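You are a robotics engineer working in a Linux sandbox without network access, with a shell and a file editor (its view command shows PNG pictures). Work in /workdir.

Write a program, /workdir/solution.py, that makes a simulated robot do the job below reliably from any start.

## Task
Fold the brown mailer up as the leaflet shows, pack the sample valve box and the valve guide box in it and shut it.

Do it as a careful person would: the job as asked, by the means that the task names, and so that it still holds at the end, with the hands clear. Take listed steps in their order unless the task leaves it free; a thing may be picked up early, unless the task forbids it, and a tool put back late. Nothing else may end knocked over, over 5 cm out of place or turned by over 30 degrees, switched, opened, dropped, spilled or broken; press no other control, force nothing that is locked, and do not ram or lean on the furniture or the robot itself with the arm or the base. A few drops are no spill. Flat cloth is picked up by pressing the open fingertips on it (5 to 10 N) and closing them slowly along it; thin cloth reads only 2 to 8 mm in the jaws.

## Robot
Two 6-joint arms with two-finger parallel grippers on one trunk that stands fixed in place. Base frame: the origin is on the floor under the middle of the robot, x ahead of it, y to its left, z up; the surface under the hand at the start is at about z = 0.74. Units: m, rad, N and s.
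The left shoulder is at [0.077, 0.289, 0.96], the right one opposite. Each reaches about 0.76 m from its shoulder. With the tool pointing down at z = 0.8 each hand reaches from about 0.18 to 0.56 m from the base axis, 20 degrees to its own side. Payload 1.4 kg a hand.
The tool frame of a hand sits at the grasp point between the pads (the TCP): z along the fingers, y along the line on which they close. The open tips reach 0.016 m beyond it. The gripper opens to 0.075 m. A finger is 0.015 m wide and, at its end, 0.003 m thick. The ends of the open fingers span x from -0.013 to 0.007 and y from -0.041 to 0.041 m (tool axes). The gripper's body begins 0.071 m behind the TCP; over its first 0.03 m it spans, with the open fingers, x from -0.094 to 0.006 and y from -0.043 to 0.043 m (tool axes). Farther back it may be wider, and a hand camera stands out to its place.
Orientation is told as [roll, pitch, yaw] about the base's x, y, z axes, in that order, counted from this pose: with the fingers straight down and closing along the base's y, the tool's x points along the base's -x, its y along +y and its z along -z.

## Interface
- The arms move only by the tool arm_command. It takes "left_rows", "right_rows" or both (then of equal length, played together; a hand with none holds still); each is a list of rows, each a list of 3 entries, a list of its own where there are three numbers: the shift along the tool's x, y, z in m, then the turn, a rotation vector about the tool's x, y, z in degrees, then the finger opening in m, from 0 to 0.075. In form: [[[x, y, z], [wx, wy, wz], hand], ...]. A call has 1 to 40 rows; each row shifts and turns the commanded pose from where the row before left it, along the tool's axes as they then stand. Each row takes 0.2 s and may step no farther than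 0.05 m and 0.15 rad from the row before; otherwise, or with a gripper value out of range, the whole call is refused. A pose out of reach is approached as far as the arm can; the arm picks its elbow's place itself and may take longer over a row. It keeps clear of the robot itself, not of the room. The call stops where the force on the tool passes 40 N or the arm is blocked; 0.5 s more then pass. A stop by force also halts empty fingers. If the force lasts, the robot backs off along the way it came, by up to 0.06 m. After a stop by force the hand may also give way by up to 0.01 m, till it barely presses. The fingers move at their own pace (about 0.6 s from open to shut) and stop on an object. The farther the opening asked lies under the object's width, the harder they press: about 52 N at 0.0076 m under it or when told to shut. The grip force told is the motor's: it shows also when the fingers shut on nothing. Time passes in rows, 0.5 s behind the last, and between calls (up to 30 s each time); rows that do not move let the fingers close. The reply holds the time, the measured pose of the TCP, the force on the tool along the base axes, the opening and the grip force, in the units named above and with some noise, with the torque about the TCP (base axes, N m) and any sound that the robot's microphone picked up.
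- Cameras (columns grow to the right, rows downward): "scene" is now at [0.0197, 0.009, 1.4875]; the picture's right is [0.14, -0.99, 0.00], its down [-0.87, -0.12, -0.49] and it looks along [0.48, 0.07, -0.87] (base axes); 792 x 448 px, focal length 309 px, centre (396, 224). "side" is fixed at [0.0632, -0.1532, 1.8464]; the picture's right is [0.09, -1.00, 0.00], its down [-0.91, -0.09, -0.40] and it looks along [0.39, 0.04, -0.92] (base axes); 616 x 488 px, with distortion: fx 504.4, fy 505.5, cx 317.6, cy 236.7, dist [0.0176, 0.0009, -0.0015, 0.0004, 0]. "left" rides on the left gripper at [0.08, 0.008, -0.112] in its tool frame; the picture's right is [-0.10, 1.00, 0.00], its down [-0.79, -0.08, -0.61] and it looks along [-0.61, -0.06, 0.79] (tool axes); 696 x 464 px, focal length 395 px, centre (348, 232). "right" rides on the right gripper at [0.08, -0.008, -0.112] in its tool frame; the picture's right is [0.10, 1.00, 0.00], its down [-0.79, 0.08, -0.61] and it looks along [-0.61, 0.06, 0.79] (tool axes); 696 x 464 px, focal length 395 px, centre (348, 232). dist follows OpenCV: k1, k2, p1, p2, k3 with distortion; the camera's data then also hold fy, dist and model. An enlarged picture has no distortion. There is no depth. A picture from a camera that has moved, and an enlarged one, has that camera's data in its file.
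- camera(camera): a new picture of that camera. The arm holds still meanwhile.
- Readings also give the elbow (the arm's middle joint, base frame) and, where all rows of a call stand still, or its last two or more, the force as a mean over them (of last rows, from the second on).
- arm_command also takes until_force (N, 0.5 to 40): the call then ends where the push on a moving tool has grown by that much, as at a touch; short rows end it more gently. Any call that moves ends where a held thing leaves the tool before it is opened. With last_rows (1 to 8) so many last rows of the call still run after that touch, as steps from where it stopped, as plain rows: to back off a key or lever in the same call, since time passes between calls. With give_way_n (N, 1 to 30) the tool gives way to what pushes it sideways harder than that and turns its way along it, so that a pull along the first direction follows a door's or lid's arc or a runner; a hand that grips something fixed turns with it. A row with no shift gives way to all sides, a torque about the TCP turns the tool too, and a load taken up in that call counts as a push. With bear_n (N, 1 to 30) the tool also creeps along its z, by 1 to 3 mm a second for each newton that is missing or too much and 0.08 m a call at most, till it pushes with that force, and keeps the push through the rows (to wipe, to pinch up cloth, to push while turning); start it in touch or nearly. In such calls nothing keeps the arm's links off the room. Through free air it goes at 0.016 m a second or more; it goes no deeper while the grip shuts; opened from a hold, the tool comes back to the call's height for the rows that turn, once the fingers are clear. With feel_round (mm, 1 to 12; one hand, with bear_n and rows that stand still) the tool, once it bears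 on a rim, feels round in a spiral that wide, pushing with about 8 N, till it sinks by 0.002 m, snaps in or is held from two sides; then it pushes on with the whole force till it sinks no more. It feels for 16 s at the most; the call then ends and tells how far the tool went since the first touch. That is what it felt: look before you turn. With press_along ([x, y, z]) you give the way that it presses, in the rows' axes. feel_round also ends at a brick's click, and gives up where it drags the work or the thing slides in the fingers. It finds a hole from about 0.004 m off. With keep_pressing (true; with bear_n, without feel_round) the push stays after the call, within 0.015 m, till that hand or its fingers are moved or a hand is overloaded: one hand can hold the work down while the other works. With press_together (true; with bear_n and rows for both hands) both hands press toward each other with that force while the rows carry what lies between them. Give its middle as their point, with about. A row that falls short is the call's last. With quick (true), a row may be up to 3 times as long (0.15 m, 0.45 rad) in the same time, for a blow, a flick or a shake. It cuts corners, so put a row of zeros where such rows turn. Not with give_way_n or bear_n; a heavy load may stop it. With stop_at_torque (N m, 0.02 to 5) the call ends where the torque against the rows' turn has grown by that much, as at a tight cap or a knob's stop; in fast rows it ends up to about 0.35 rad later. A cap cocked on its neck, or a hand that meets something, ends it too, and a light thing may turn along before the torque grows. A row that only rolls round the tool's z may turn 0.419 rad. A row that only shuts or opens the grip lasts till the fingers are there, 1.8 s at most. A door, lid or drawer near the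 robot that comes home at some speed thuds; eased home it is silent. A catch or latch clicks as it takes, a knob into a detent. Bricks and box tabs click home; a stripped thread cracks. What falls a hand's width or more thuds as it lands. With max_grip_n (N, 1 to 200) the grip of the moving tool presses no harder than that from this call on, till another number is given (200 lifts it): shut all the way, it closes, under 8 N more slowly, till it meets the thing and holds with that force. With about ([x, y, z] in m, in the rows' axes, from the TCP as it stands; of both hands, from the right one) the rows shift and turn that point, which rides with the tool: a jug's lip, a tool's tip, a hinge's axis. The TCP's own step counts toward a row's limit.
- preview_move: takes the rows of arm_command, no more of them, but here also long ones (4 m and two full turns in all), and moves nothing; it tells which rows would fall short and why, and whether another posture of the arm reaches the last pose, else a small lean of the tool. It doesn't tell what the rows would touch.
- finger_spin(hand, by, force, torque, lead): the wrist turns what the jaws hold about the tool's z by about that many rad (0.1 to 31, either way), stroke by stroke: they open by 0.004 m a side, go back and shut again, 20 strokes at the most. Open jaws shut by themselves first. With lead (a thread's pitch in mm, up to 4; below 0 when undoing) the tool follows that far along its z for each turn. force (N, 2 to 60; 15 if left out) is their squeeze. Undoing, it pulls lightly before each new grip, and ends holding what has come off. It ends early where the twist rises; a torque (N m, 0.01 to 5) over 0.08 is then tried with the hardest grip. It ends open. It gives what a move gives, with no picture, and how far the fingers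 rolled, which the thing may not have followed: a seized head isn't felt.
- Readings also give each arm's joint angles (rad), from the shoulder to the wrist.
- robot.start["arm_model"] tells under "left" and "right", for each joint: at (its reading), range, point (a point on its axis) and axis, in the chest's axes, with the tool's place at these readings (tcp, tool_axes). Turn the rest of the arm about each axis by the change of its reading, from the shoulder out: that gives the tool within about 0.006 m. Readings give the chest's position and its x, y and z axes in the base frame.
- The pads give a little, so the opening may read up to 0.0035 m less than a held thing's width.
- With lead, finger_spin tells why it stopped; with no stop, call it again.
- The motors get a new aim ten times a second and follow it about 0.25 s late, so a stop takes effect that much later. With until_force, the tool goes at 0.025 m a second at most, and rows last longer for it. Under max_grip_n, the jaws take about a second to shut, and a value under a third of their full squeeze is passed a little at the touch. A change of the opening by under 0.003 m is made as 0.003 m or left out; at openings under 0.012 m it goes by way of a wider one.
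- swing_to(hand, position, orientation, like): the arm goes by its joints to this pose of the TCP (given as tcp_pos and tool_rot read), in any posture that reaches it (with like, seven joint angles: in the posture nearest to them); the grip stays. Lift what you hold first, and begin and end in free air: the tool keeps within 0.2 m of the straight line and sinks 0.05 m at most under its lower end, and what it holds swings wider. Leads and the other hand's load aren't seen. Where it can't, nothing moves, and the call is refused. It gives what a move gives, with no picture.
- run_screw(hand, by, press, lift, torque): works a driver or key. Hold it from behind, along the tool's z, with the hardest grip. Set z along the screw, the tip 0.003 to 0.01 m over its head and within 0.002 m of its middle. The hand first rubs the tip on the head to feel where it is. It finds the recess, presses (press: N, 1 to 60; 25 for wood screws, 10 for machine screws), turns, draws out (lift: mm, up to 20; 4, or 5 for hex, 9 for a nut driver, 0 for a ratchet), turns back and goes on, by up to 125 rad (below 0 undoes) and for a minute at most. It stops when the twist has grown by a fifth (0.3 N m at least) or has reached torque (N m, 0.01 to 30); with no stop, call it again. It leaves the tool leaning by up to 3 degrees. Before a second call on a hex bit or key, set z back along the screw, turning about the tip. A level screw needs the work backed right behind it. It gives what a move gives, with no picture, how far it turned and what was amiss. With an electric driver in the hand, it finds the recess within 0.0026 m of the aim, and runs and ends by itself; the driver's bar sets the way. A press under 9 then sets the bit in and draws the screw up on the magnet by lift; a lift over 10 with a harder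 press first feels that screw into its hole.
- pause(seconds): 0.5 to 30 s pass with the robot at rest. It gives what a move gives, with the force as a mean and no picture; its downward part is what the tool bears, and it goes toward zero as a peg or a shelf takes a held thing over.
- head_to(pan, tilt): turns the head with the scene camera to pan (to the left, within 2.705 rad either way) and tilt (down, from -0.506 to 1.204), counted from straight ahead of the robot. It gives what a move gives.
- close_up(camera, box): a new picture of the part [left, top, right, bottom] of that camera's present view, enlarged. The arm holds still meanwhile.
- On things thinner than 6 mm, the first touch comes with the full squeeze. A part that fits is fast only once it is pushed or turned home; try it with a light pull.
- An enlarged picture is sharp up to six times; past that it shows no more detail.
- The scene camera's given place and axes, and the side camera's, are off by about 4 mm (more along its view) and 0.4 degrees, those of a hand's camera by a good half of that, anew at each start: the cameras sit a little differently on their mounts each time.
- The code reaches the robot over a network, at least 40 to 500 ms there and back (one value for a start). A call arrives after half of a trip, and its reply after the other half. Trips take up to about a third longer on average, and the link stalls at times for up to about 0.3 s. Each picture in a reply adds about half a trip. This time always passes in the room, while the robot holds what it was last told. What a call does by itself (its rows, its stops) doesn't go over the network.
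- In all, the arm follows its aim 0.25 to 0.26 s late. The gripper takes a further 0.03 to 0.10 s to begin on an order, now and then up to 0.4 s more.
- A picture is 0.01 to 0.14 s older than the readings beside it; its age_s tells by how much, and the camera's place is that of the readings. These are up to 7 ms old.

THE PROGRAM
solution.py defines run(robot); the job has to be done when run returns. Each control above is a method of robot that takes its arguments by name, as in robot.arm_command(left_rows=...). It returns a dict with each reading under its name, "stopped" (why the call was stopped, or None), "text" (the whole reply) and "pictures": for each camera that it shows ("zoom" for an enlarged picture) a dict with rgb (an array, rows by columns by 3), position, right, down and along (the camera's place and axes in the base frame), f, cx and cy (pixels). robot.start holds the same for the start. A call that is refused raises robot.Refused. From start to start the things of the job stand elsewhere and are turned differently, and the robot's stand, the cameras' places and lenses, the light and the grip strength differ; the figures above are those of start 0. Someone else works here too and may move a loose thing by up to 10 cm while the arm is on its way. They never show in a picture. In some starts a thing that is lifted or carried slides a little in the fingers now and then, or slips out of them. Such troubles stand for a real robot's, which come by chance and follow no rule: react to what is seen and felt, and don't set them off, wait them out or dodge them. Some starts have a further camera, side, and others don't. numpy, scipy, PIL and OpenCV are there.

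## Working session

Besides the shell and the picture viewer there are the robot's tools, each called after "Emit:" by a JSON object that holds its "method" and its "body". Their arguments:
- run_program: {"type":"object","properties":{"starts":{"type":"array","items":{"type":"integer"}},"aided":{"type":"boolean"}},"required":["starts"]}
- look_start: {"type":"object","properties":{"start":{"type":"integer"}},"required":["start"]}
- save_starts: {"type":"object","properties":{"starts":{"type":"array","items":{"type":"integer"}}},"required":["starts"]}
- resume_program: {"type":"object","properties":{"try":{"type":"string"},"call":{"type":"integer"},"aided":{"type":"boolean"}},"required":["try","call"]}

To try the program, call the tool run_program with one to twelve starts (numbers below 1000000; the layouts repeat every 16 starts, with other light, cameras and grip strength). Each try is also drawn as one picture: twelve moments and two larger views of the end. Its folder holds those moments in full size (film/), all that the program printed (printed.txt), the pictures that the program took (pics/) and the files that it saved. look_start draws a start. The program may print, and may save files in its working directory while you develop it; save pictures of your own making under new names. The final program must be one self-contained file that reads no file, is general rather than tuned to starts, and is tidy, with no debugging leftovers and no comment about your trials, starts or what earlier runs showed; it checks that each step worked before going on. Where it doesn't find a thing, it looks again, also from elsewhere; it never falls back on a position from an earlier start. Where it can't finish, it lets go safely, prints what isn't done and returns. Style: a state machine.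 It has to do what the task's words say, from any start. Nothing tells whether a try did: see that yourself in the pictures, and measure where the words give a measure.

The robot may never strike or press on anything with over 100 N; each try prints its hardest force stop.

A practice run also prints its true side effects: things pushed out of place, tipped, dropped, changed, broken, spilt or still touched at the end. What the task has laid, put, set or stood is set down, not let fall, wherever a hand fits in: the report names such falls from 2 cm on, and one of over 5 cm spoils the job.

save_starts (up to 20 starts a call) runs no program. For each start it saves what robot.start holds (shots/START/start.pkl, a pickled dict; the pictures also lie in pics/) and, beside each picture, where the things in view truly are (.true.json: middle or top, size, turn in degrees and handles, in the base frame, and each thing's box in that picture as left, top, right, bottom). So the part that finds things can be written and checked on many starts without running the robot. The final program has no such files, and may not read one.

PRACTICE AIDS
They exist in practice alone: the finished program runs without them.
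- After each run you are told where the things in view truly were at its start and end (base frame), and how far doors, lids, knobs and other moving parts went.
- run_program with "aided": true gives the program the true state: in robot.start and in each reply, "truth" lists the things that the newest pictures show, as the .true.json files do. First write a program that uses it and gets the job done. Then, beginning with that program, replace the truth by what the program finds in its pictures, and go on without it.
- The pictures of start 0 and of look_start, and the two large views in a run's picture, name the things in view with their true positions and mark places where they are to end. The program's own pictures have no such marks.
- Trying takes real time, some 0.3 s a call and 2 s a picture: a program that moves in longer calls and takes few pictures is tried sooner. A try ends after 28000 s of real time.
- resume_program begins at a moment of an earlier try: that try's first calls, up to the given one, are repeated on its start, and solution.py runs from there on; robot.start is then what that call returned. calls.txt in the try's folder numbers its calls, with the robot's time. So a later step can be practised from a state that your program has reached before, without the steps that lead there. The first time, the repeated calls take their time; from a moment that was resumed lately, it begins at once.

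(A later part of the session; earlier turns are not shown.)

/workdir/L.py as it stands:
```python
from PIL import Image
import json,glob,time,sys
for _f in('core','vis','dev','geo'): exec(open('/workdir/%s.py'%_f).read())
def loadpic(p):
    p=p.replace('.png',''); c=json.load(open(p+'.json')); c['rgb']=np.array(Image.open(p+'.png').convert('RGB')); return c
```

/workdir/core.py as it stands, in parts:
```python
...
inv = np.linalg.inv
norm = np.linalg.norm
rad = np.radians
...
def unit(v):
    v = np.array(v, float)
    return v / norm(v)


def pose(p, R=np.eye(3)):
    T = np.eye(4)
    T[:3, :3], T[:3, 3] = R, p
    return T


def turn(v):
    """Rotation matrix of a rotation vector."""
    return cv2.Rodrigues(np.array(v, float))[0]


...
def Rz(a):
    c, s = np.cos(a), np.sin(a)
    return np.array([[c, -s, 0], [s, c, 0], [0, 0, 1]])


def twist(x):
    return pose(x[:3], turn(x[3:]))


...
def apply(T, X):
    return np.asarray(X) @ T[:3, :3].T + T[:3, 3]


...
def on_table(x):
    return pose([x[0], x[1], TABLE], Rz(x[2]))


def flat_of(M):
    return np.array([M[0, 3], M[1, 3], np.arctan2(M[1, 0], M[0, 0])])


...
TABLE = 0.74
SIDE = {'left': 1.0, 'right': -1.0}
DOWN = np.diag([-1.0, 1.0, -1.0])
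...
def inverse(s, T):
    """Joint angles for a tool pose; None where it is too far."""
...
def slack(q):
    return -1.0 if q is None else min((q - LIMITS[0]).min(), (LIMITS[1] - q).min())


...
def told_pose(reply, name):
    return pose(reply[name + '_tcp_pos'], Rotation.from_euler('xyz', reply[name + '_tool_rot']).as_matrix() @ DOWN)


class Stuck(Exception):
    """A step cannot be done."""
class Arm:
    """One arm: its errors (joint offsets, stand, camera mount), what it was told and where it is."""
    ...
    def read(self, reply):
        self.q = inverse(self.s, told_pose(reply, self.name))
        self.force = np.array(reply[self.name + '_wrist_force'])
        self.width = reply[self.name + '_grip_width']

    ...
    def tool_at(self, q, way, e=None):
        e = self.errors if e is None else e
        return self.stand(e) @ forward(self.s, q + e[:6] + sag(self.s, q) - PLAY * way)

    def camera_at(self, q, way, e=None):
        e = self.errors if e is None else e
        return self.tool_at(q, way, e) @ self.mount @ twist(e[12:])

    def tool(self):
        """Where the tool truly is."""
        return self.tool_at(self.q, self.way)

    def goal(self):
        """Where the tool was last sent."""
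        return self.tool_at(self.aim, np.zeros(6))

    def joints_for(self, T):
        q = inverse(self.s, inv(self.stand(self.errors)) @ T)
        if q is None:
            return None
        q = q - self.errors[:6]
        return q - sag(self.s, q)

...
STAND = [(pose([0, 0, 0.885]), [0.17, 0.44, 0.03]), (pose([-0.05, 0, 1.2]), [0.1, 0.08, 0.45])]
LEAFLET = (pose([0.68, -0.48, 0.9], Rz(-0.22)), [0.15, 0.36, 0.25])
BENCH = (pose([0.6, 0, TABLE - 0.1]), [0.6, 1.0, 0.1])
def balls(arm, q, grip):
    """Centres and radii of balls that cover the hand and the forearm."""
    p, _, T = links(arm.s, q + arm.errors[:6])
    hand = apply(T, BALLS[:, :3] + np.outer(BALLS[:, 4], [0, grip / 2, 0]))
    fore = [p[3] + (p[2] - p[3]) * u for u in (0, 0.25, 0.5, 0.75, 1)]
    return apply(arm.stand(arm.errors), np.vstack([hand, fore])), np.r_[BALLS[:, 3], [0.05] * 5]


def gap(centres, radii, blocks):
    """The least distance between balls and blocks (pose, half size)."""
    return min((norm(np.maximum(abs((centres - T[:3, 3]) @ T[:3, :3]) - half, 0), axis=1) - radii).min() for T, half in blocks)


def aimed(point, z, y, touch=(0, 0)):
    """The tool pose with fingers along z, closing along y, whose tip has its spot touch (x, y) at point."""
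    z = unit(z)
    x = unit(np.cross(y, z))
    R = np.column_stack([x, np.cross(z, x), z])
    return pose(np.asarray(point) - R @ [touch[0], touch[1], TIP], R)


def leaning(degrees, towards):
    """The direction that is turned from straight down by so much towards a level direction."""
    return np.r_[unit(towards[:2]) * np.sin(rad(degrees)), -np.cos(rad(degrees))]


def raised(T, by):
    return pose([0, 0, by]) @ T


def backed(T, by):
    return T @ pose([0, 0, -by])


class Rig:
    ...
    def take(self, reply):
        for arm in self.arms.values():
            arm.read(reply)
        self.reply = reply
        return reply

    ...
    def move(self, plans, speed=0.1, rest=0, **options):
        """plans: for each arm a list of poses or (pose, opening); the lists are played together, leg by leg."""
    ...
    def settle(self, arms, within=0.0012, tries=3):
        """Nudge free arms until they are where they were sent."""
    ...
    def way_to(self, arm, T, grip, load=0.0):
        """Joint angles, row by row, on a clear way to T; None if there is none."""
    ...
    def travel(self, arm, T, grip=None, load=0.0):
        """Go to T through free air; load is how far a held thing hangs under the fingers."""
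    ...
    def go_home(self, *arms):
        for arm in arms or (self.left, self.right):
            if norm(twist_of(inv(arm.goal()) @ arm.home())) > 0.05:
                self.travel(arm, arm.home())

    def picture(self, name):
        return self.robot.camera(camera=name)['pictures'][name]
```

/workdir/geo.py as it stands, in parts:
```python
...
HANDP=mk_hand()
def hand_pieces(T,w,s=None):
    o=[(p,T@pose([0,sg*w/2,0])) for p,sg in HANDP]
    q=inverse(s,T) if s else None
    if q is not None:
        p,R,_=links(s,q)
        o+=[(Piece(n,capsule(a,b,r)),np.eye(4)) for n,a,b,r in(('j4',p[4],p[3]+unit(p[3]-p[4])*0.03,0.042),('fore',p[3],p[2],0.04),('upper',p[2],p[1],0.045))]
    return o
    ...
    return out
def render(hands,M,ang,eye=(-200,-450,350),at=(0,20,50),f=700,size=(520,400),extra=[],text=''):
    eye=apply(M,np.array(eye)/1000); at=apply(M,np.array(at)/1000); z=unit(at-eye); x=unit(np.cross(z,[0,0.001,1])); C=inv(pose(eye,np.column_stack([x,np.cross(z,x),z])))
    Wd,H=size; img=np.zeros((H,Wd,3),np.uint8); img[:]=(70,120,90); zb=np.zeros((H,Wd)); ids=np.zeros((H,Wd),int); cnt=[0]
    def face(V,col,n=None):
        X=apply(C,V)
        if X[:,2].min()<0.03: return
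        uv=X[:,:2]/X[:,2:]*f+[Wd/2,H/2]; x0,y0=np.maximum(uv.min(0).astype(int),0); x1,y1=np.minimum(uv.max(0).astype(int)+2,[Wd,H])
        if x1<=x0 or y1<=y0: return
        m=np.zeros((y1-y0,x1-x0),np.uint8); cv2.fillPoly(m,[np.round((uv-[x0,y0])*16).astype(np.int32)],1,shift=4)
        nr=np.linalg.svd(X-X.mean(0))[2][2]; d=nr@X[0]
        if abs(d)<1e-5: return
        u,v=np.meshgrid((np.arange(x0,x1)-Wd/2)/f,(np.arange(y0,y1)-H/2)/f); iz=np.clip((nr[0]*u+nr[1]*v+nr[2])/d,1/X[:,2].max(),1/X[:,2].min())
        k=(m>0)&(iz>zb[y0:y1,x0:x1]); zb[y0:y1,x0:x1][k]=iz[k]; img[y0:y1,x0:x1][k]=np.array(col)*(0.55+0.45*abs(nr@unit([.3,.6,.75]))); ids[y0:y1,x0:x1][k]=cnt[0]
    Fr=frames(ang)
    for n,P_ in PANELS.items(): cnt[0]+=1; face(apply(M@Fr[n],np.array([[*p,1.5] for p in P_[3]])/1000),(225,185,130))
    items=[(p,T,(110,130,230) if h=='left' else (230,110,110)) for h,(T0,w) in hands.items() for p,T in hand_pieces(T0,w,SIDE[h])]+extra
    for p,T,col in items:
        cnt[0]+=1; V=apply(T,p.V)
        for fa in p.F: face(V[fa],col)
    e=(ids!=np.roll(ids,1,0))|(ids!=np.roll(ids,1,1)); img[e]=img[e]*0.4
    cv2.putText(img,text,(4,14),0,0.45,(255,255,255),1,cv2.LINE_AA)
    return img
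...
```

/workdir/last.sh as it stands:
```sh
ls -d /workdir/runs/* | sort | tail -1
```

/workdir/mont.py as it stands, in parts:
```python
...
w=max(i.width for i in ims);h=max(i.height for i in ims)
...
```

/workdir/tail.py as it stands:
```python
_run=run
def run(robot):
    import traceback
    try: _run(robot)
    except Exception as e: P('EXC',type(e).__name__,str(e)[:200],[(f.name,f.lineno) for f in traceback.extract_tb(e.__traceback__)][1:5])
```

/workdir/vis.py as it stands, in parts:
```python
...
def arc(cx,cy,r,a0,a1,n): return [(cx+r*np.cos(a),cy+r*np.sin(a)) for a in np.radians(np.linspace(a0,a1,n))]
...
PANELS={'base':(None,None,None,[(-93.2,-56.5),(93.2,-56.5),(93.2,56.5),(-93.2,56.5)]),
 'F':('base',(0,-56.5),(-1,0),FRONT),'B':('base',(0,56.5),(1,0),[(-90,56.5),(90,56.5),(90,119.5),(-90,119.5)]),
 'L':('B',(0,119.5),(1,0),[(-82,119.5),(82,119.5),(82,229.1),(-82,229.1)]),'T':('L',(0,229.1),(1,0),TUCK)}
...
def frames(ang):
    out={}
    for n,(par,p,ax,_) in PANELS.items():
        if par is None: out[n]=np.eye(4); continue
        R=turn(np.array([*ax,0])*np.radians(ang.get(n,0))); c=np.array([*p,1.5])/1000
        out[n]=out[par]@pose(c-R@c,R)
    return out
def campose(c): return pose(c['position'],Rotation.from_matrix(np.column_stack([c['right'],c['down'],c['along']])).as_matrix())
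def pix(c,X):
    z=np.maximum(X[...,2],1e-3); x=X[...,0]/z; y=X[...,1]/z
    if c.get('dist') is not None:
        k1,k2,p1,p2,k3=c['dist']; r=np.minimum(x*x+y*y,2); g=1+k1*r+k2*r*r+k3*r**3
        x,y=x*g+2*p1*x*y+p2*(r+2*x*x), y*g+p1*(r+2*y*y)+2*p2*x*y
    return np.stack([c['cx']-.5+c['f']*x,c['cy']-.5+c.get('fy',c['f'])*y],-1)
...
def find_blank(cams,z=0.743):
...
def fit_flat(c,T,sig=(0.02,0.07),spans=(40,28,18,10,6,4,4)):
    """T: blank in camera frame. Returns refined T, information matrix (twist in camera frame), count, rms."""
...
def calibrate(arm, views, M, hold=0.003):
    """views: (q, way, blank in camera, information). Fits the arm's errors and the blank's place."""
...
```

```bash
cd /workdir && cat > job.py <<'EOF'
# ---------------------------------------------------------------- the job

X, Y, UP = np.eye(3)
SIZES = {'sample valve box': np.array([0.125, 0.036, 0.034]), 'valve guide box': np.array([0.070, 0.042, 0.020])}
PARKS = {'sample valve box': (0.53, 0.44), 'valve guide box': (0.39, -0.47)}
LID_LEFT = on_table([0.36, -0.04, 0.0])
LID_AWAY = on_table([0.38, 0.0, -np.pi / 2])


def steps(a, b, by):
    return np.linspace(a, b, int(np.ceil(abs(b - a) / by)) + 1)


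class Hands(Rig):
    """What the hands can do to the mailer and the two boxes."""

    def __init__(self, robot):
        super().__init__(robot)
        self.M = None
        self.angles = {}
        self.boxes = {}

    def obstacles(self):
        blocks = [(T, SIZES[name] / 2) for name, T in self.boxes.items()]
        if self.M is not None:
            for name, F in frames(self.angles).items():
                outline = np.array(PANELS[name][3]) / 1000
                low, high = outline.min(0), outline.max(0)
                blocks.append((self.M @ F @ pose([*(low + high) / 2, 0.0015]), [*(high - low) / 2, 0.002]))
        return blocks

    def at(self, point, z, y, touch=(0, 0)):
        """A tool pose from a fingertip place in the mailer's axes, in mm."""
        return self.M @ aimed(np.array(point) / 1000, z, y, np.array(touch) / 1000)

    def pause(self, seconds):
        self.take(self.robot.pause(seconds=seconds))

    def pin(self, arm, point, z, y, opening=0.07, press=0.028):
        """Hold the card down with both fingertips."""
        T = self.at(point, z, y)
        self.travel(arm, raised(T, 0.04), opening)
        self.move({arm: [raised(T, 0.008)]})
        self.settle([arm], 0.002)
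        self.move({arm: [raised(T, -press)]}, 0.08)
        arm.pinned = T

    def unpin(self, arm):
        self.move({arm: [raised(arm.pinned, 0.04)]}, 0.08)

    def drag(self, goal):
        """Slide the mailer towards goal under two fingertips, as far as one stroke gets."""
        start, end = flat_of(self.M), flat_of(goal)
        end[2] = start[2] + (end[2] - start[2] + np.pi) % (2 * np.pi) - np.pi
        best = (-1, None, None)
        for arm in self.arms.values():
            for heading in np.arange(0, 2 * np.pi, np.pi / 6):
                grasp = aimed([0, 0, 0.003], -UP, Rz(heading) @ X)
                for share in (1, 0.7, 0.4):
                    way = [on_table(start + (end - start) * u) @ grasp for u in np.linspace(0, share, 7)]
                    joints = [arm.joints_for(raised(T, h)) for T in way for h in (0, 0.05)]
                    spare = min(map(slack, joints))
                    if spare > 0.04 and max(abs(np.diff(joints, axis=0)).max(1)) < 1:
                        room = min(gap(*balls(arm, q, 0.075), STAND + [LEAFLET]) for q in joints)
                        high = [b for b in self.obstacles() if b[0][2, 3] > TABLE + 0.012]
                        free = gap(*balls(arm, joints[0], 0.075), high) if high else 1
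                        score = share * 10 + min(spare, 0.4) + 5 * min(room, 0.05) + 20 * min(free, 0.015)
                        if room > 0.005 and score > best[0]:
                            best = (score, arm, way)
                        break
        _, arm, way = best
        if arm is None:
            raise Stuck('no hand reaches the mailer')
        self.go_home(self.other(arm))
        self.travel(arm, raised(way[0], 0.05), 0.07)
        self.move({arm: [raised(way[0], 0.008)]})
        self.settle([arm], 0.002)
        self.move({arm: [raised(way[0], -0.012)]}, 0.08)
        grasp = inv(self.M) @ arm.tool()
        self.move({arm: [raised(T, -0.012) for T in way[1:]]}, 0.07)
        self.M = on_table(flat_of(arm.tool() @ inv(grasp)))
        T = raised(self.M @ inv(on_table(start)) @ way[0], -0.004)
        self.move({arm: [T, raised(T, 0.05)]}, 0.06)

    def crease(self, arm, hinge, out, length, flip, roll=45):
        """Break a flat flap's crease: one fingertip stands behind the hinge, the other grips the edge and the hand rolls."""
        out = np.array([*out, 0.0])
        foot = np.array([*hinge, 3.0]) - 7 * out

        def hand(degrees, height, width):
            z, y = leaning(degrees, out), leaning(degrees + 90, out)
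            return self.at(foot + height * UP, z, y * flip, (0, -flip * width / 2))

        wide, tight = min(75, length + 15), length + 7
        squeeze = (tight - 20) / 1000
        self.travel(arm, hand(-2, 40, wide), wide / 1000)
        self.move({arm: [hand(-2, 8, wide)]})
        self.settle([arm])
        self.move({arm: [hand(-2, -28, wide)]}, 0.08)
        self.move({arm: [(hand(-2, -28, tight), squeeze)]}, 0.08, rest=5, max_grip_n=12)
        self.move({arm: [hand(roll, -30, tight - 3)]}, 0.09, rest=8)
        self.move({arm: [(hand(roll, -30, 75), 0.075)]}, 0.08, rest=2, max_grip_n=200)
        self.move({arm: [hand(roll, 0, 75), raised(backed(hand(roll, 0, 75), 0.02), 0.04)]})

    def fold_over(self, arm, hinge, out, arc, flip, hold=12, lean=50):
        """Push a flap round its level hinge with the shut fingers; arc lists (degrees, mm from the hinge)."""
        out = np.array([*out, 0.0])

        def hand(degrees, radius):
            a = rad(degrees)
            point = np.array([*hinge, 1.5]) + (radius * np.cos(a) + 1.5 * np.sin(a)) * out + (radius * np.sin(a) - 1.5 * np.cos(a)) * UP
            return self.at(point, leaning(lean, -out), -out * flip, (0, 2.5 * flip * (degrees < 130)))

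        way = [hand(a, np.interp(a, *zip(*arc))) for a in steps(arc[0][0], arc[-1][0], 10)]
        before = pose(self.M[:3, :3] @ out * 0.035) @ way[0]
        self.travel(arm, raised(before, 0.04), 0.0)
        self.move({arm: [before]})
        self.settle([arm], 0.002)
        self.move({arm: way}, 0.1)
        self.pause(hold)
        return way

    def grasp_of(self, arm, B, size):
        """The most upright pose in which the arm can take the box at B across its width."""
        along, across = B[:3, 0], B[:3, 1]
        best = (np.inf, None)
        for pitch in (0, 15, -15, 30, -30, 45, -45):
            for tilt in (0, 12, -12, 24, -24):
                for flip in (1, -1):
                    R = turn(along * rad(tilt)) @ turn(across * rad(pitch))
                    point = B[:3, 3] + UP * (max(0.008, size[2] - 0.024) - size[2] / 2 + 0.02 * abs(np.sin(rad(tilt))))
                    T = aimed(point, R @ -UP, R @ across * flip)
                    joints = [arm.joints_for(U) for U in (T, backed(T, 0.06))]
                    spare = min(map(slack, joints))
                    if spare > 0.04 and min(gap(*balls(arm, q, 0.075), STAND + [LEAFLET]) for q in joints) > 0.005:
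                        cost = abs(pitch) / 30 + abs(tilt) / 8 - min(spare, 0.7) - 0.3 * flip * T[0, 0] * -flip
                        if cost < best[0]:
                            best = (cost, T)
        return best[1]

    def pick(self, arm, name):
        """Take a box; returns its pose in the tool's axes."""
        B, size = self.boxes[name], SIZES[name]
        T = self.grasp_of(arm, B, size)
        if T is None:
            raise Stuck('the %s is out of reach' % name)
        self.travel(arm, backed(T, 0.06), 0.075)
        self.move({arm: [T]})
        self.settle([arm], 0.002)
        self.move({arm: [(T, 0.0)]}, rest=7, max_grip_n=12)
        held = inv(arm.tool()) @ B
        del self.boxes[name]
        self.move({arm: [raised(backed(T, 0.05), 0.03)]})
        return held

    def park(self, arm, name):
        held, size = self.pick(arm, name), SIZES[name]
        spots = [pose([*PARKS[name], TABLE + size[2] / 2], Rz(a)) for a in np.arange(0, 2 * np.pi, np.pi / 8)]
        B = max(spots, key=lambda B: min(min(slack(arm.joints_for(raised(B @ inv(held), h))) for h in (0, 0.07)), 0.25)
                - 0.1 * (B @ inv(held))[0, 0])
        T = B @ inv(held)
        self.travel(arm, raised(T, 0.07), load=0.03)
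        self.move({arm: [raised(T, -0.002)]})
        self.move({arm: [(raised(T, -0.002), 0.075)]}, rest=3, max_grip_n=200)
        self.move({arm: [backed(T, 0.07)]})
        self.boxes[name] = B

    def viewpoints(self, arm, count):
        """Hand camera poses round the flat blank that differ much in all joints."""
        chance, found = np.random.default_rng(1), []
        other = self.other(arm)
        others, blocks = balls(other, other.q, other.width), [BENCH, LEAFLET] + self.obstacles()
        for _ in range(1500):
            z = leaning(chance.uniform(0, 60), Rz(chance.uniform(0, 7)) @ X)
            R = aimed([0, 0, 0], z, Rz(chance.uniform(0, 7)) @ X)[:3, :3]
            target = apply(self.M, [0, 0.03, 0]) + [*chance.uniform(-0.04, 0.04, 2), 0]
            T = pose(target - R @ (arm.mount[:3, 3] + unit([-0.4, 0, 0.9]) * chance.uniform(0.26, 0.32)), R)
            q = arm.joints_for(T)
            if slack(q) > 0.1 and (R @ unit([-0.4, 0, 0.9]))[2] < -0.6 and self.room(arm, q, 0.075, blocks, others) > 0.03:
                found.append((q, T))
        chosen = found[:1]
        while len(chosen) < min(count, len(found)):
            chosen.append(max(found, key=lambda f: min(norm((f[0] - c[0]) * [2, 2, 1.5, 1, 1, 0.5]) for c in chosen)))
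        return [T for q, T in sorted(chosen, key=lambda c: c[0][5])]

    def learn_arm(self, arm, count):
        """Find the arm's errors from hand camera pictures of the flat blank."""
        views = []
        for T in self.viewpoints(arm, count):
            if self.way_to(arm, T, 0.075) is None:
                continue
            self.travel(arm, T, 0.075)
            self.pause(0.5)
            c = self.picture(arm.name)
            guess = inv(arm.camera_at(arm.q, arm.way)) @ self.M
            seen, weight, points, _ = fit_flat(c, guess) if len(views) < 3 else fit_flat(c, guess, (0.01, 0.03), (20, 12, 6, 4, 4))
            if points > 60:
                views.append((arm.q.copy(), arm.way.copy(), seen, weight))
                fit = calibrate(arm, views, self.M, 0.0003)
        self.go_home(arm)
        return len(views), fit.cost

    def head_view(self, centre, half):
        """An enlarged head camera picture round a point."""
        c = self.head
        Xc = apply(inv(campose(c)), centre)
        (u, v), (h, w) = pix(c, Xc), c['shape']
        du = c['f'] * half / Xc[2]
        box = [max(0, u - du), max(0, v - du * 0.8), min(w, u + du), min(h, v + du * 0.8)]
        return self.robot.close_up(camera='scene', box=[int(b) for b in box])['pictures']['zoom']

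    def survey(self):
        self.go_home(*sorted(self.arms.values(), key=lambda a: -abs(a.goal()[1, 3])))
        self.take(self.robot.head_to(pan=0.0, tilt=1.08))
        c = self.picture('scene')
        self.head = {**{k: v for k, v in c.items() if k != 'rgb'}, 'shape': c['rgb'].shape[:2]}
        M, _ = find_blank([c])
        seen = fit_flat(c, inv(campose(c)) @ M, (0.01, 0.02), (8, 6, 4, 3))[0]
        self.M = on_table(flat_of(campose(c) @ seen))
        c = self.head_view(apply(self.M, [0, 0.06, 0]), 0.33)
        seen = fit_flat(c, seen, (0.005, 0.008), (10, 6, 4, 3))[0]
        self.M = on_table(flat_of(campose(c) @ seen))
        self.eye = self.M @ inv(seen)

    def see_flat(self):
        c = self.head_view(apply(self.M, [0, 0.06, 0]), 0.33)
        seen = fit_flat(c, inv(self.eye) @ self.M, (0.02, 0.05), (30, 20, 10, 6, 4, 3))[0]
        self.M = on_table(flat_of(self.eye @ seen))
        self.eye = self.M @ inv(seen)
EOF
cat > dev.py <<'EOF'
import pickle
np.set_printoptions(precision=3,suppress=True,linewidth=200)
def P(*a): print(*a,file=open('out.txt','a'))
class Spy:
    def __init__(s,robot,n=0,known=None): s.r=robot; s.n=n; s.start=robot.start; s.Refused=robot.Refused; s.known=known or {}; s.t=0; s.g=None; s.log=[]; s.note(robot.start); s.tag=''
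    def note(s,r):
        for t in r.get('truth',[]): s.known[t['name']]=t
        s.truth=list(s.known.values())
    def __getattr__(s,k):
        f=getattr(s.r,k)
        def g(**kw):
            s.n+=1; r=f(**kw); s.note(r); s.t=r.get('t',s.t)
            for a in r:
                if a in('stopped','text','t','taken','truth','pictures','chest position','chest axes','head pan, tilt','stops so far') or a.startswith('left') or a.startswith('right') or 'times' in a: continue
                P('  ~',s.n,a,str(r[a])[:70])
            if s.g is not None and 'left_tcp_pos' in r:
                h={}
                for n,a in s.g.arms.items(): h[n]=(a.tool_at(inverse(a.s,told_pose(r,n)),a.way),r[n+'_grip_width'],a.goal(),r[n+'_wrist_force'],r[n+'_finger_force'])
                pickle.dump(dict(n=s.n,hands=h,truth=s.truth,M=s.g.M,tag=s.tag,t=s.t),open('log.pkl','ab'))
            return r
        return g
SHORT={'front wall':'F','back wall':'B','lid':'L','tuck flap':'T','front ear':'FE','back ear':'BE','outer wall':'O','wall top':'T','inner wall':'I','lid wing':'W'}
def truth_angles(tr):
    o={}
    for t in tr:
        if 'now' in t:
            n=t['name'][13:]; p=''
            for w in('left ','right '):
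                if n.startswith(w): p=w[0]; n=n[len(w):]
            o[p+SHORT.get(n,n)]=t['now']
    return o
def truth_M(tr):
    t=[t for t in tr if t['name']=='brown mailer']
    return on_table([*t[0]['centre'][:2],rad(t[0]['yaw'])]) if t else None
def truth_boxes(tr): return {t['name']:pose(t['centre'],Rz(rad(t['yaw']))) for t in tr if t['name'] in('sample valve box','valve guide box')}
def angs(tr,only=None):
    o=['%s=%.0f'%kv for kv in sorted(truth_angles(tr).items()) if abs(kv[1])>1.5 and (only is None or kv[0] in only)]
    return ' '.join(o+['M(%d %d %d)%d/%d'%(t['centre'][0]*1e3,t['centre'][1]*1e3,t['centre'][2]*1e3-741,t['yaw'],t['tilt']) for t in tr if t['name']=='brown mailer'])
def axes(z,y):
    z=unit(z); x=unit(np.cross(y,z)); return np.column_stack([x,np.cross(z,x),z])
def tip(M,p,z,y,off=0,ox=0):
    R=axes(z,y); return M@pose(np.array(p)/1000-R@[ox/1000,off/1000,0.015],R)
def show(g,tag,*arms,only=None):
    o='%d %s'%(g.robot.n,tag); g.robot.tag=tag
    for a in arms:
        e=(g.M[:3,:3].T@(a.tool()[:3,3]-a.goal()[:3,3])*1000).round().astype(int)
        o+=' %s e%s F%s w%.0f'%(a.name[0],e,(g.M[:3,:3].T@a.force).round().astype(int),a.width*1000)
    P(o,angs(g.robot.truth,only))
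def save(g,tag):
    r=g.robot
    pickle.dump((r.n,r.known,{k:v for k,v in g.__dict__.items() if k not in('arms','left','right','robot','reply')},{n:a.__dict__ for n,a in g.arms.items()}),open('st_%s.pkl'%tag,'wb')); P('== saved',tag,'call',r.n,'t',r.t)
def load(robot,run,tag,cls=None):
    n,known,d,arms=pickle.load(open('/workdir/runs/%s/st_%s.pkl'%(run,tag),'rb')); cls=cls or Hands; g=cls.__new__(cls); g.__dict__.update(d); g.robot=Spy(robot,n,known); g.arms={}; g.reply=robot.start
    for k,v in arms.items(): a=Arm.__new__(Arm); a.__dict__.update(v); g.arms[k]=a
    g.left,g.right=g.arms['left'],g.arms['right']; g.robot.g=g; return g
def fresh(robot,cls=None):
    g=(cls or Hands)(Spy(robot)); g.robot.g=g; return g
def cheat(g):
    """take the mailer's place (shifted by the known frame offset) and angles from the truth"""
    g.angles=truth_angles(g.robot.truth); g.M=g.shift@truth_M(g.robot.truth)
EOF
cat > mk.sh <<'EOF'
cd /workdir; cat core.py vis.py job.py dev.py ${1:-exp.py} tail.py > solution.py; python3 -c "import ast;ast.parse(open('solution.py').read())"
EOF
sed -i "s/('core','vis','dev','geo')/('core','vis','job','dev','geo')/" L.py
cat > exp.py <<'EOF'
def run(robot):
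    g=fresh(robot); L,R=g.left,g.right
    g.survey(); P('M',flat_of(g.M),flat_of(truth_M(g.robot.truth)))
    g.shift=g.M@inv(truth_M(g.robot.truth)); g.boxes={k:g.shift@v for k,v in truth_boxes(g.robot.truth).items()}
    for a in(L,R): P('cal',g.learn_arm(a,4),a.errors[:12])
    g.park(L,'sample valve box'); g.go_home(L); g.park(R,'valve guide box'); show(g,'parked'); P({k:flat_of(v) for k,v in truth_boxes(g.robot.truth).items()})
    for k in range(3):
        d=flat_of(inv(LID_LEFT)@g.M)
        if norm(d[:2])<0.015 and abs(d[2])<0.06: break
        g.drag(LID_LEFT); P('bel',flat_of(g.M)); g.go_home(); g.see_flat(); P('seen',flat_of(g.M)); show(g,'drag')
    for a in(L,R): P('cal',g.learn_arm(a,8),a.errors[:12])
    g.picture('scene'); g.shift=g.M@inv(truth_M(g.robot.truth)); save(g,'A')
EOF
sh mk.sh; cat > fake.py <<'EOF'
# offline dry run: reach, ways and (with -c) clearances at the ends of calls
import sys,pickle,os,json
from PIL import Image
src=open('/workdir/solution.py').read(); G={'__name__':'x'}; exec(src,G); exec(open('/workdir/geo.py').read(),G); G['Image']=Image; globals().update({k:v for k,v in G.items() if k[:2]!='__'})
G['P']=lambda *a:None
G['save']=lambda *a:None
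G['cheat']=lambda g:None
G['DRY']=True
def sh(g,tag,*a,**k): g.robot.tag=tag
G['show']=sh
os.chdir('/tmp'); os.path.exists('log.pkl') and os.remove('log.pkl')
class Refused(Exception): pass
class Fake:
    Refused=Refused
    def __init__(s,n):
        s.start=pickle.load(open('/workdir/shots/%d/start.pkl'%n,'rb'))
        t=json.load(open('/workdir/shots/%d/pics/000_scene.true.json'%n)); s.start['truth']=t if isinstance(t,list) else t['things']
        s.T={a:told_pose(s.start,a) for a in SIDE}; s.w={a:0.075 for a in SIDE}; s.g=None; s.seen={}
    def rep(s):
        r={'stopped':None,'t':0,'pictures':{**s.start['pictures'],'zoom':s.start['pictures']['scene']}}
        for a in SIDE:
            r[a+'_tcp_pos']=s.T[a][:3,3]; r[a+'_tool_rot']=Rotation.from_matrix(s.T[a][:3,:3]@DOWN).as_euler('xyz'); r[a+'_wrist_force']=[0,0,0]; r[a+'_grip_width']=s.w[a]; r[a+'_finger_force']=0
        return r
    def swing_to(s,hand,position,orientation,like):
        s.T[hand]=pose(position,Rotation.from_euler('xyz',orientation).as_matrix()@DOWN); return s.rep()
    def arm_command(s,**k):
        for a in SIDE:
            for r in k.get(a+'_rows',[]):
                assert norm(r[0])<=0.05 and norm(rad(r[1]))<=0.15 and 0<=r[2]<=0.075,r
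                s.T[a]=s.T[a]@twist(np.r_[r[0],rad(r[1])]); s.w[a]=r[2]
        return s.rep()
    def __getattr__(s,k): return lambda **kw:s.rep()
f=Fake(int(sys.argv[1]))
ol=G['load']
def ld(robot,*a,**k):
    f.start.pop('truth'); g=ol(robot,*a,**k)
    for n,arm in g.arms.items(): f.T[n]=arm.told.copy(); f.w[n]=arm.grip; arm.q=arm.aim.copy()
    return g
G['load']=ld; G['LAG'][:]=0; G['PLAY'][:]=0
G['_run'](f); print('dry run ok')
EOF
python3 - <<'EOF'
import re
s=open('/workdir/geo.py').read()
s=s.replace("def hand_pieces(T,w,s=None):","def hand_pieces(T,w,s=None,arm=True):").replace("q=inverse(s,T) if s else None","q=inverse(s,T) if s and arm else None").replace("hand_pieces(T0,w,SIDE[h])]","hand_pieces(T0,w,SIDE[h],arm)]").replace("extra=[],text=''","extra=[],text='',arm=False").replace("eye=(-200,-450,350),at=(0,20,50),f=700","eye=(-300,-750,550),at=(0,20,60),f=1000")
open('/workdir/geo.py','w').write(s)
EOF
cat > v.sh <<'EOF'
cd /workdir; d=$(sh last.sh); echo $d $(tail -1 $d/calls.txt); cat $d/out.txt; grep -A12 Traceback $d/printed.txt | tail -4; [ -n "$1" ] && python3 mont.py /tmp/a.png ${2:-3} ${3:-0.7} $(ls $d/pics/*.png | tail -$1); true
EOF
cat > /tmp/dry.py <<'EOF'
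def run(robot):
    g=fresh(robot); L,R=g.left,g.right
    g.go_home(*sorted(g.arms.values(), key=lambda a: -abs(a.goal()[1, 3]))); g.M=truth_M(g.robot.truth); g.boxes=truth_boxes(g.robot.truth)
    for a in(L,R):
        for T in g.viewpoints(a,4): g.travel(a,T)
        g.go_home(a)
    if 'sample valve box' in g.boxes: g.park(L,'sample valve box'); g.go_home(L)
    if 'valve guide box' in g.boxes: g.park(R,'valve guide box')
    for k in range(4):
        d=flat_of(inv(LID_LEFT)@g.M)
        if norm(d[:2])<0.015 and abs(d[2])<0.06: break
        g.drag(LID_LEFT); g.go_home()
    print(k,g.robot.n,end=' ')
EOF
sh mk.sh /tmp/dry.py; for s in 0 1 2 3 4 5 6 7 8 9 10 11 12 13 14 15; do echo -n "$s: "; python3 fake.py $s 2>&1 | tail -1; done; sh mk.sh
```

```text
0: x.Stuck: the valve guide box is out of reach
1: 1 38 dry run ok
2: 1 39 dry run ok
3: 1 38 dry run ok
4: 1 39 dry run ok
5: 1 37 dry run ok
6: 1 38 dry run ok
7: 1 40 dry run ok
8: 1 39 dry run ok
9: 1 38 dry run ok
10: 1 37 dry run ok
11: 1 39 dry run ok
12: 1 39 dry run ok
13: 1 37 dry run ok
14: 1 38 dry run ok
15: 1 37 dry run ok
```

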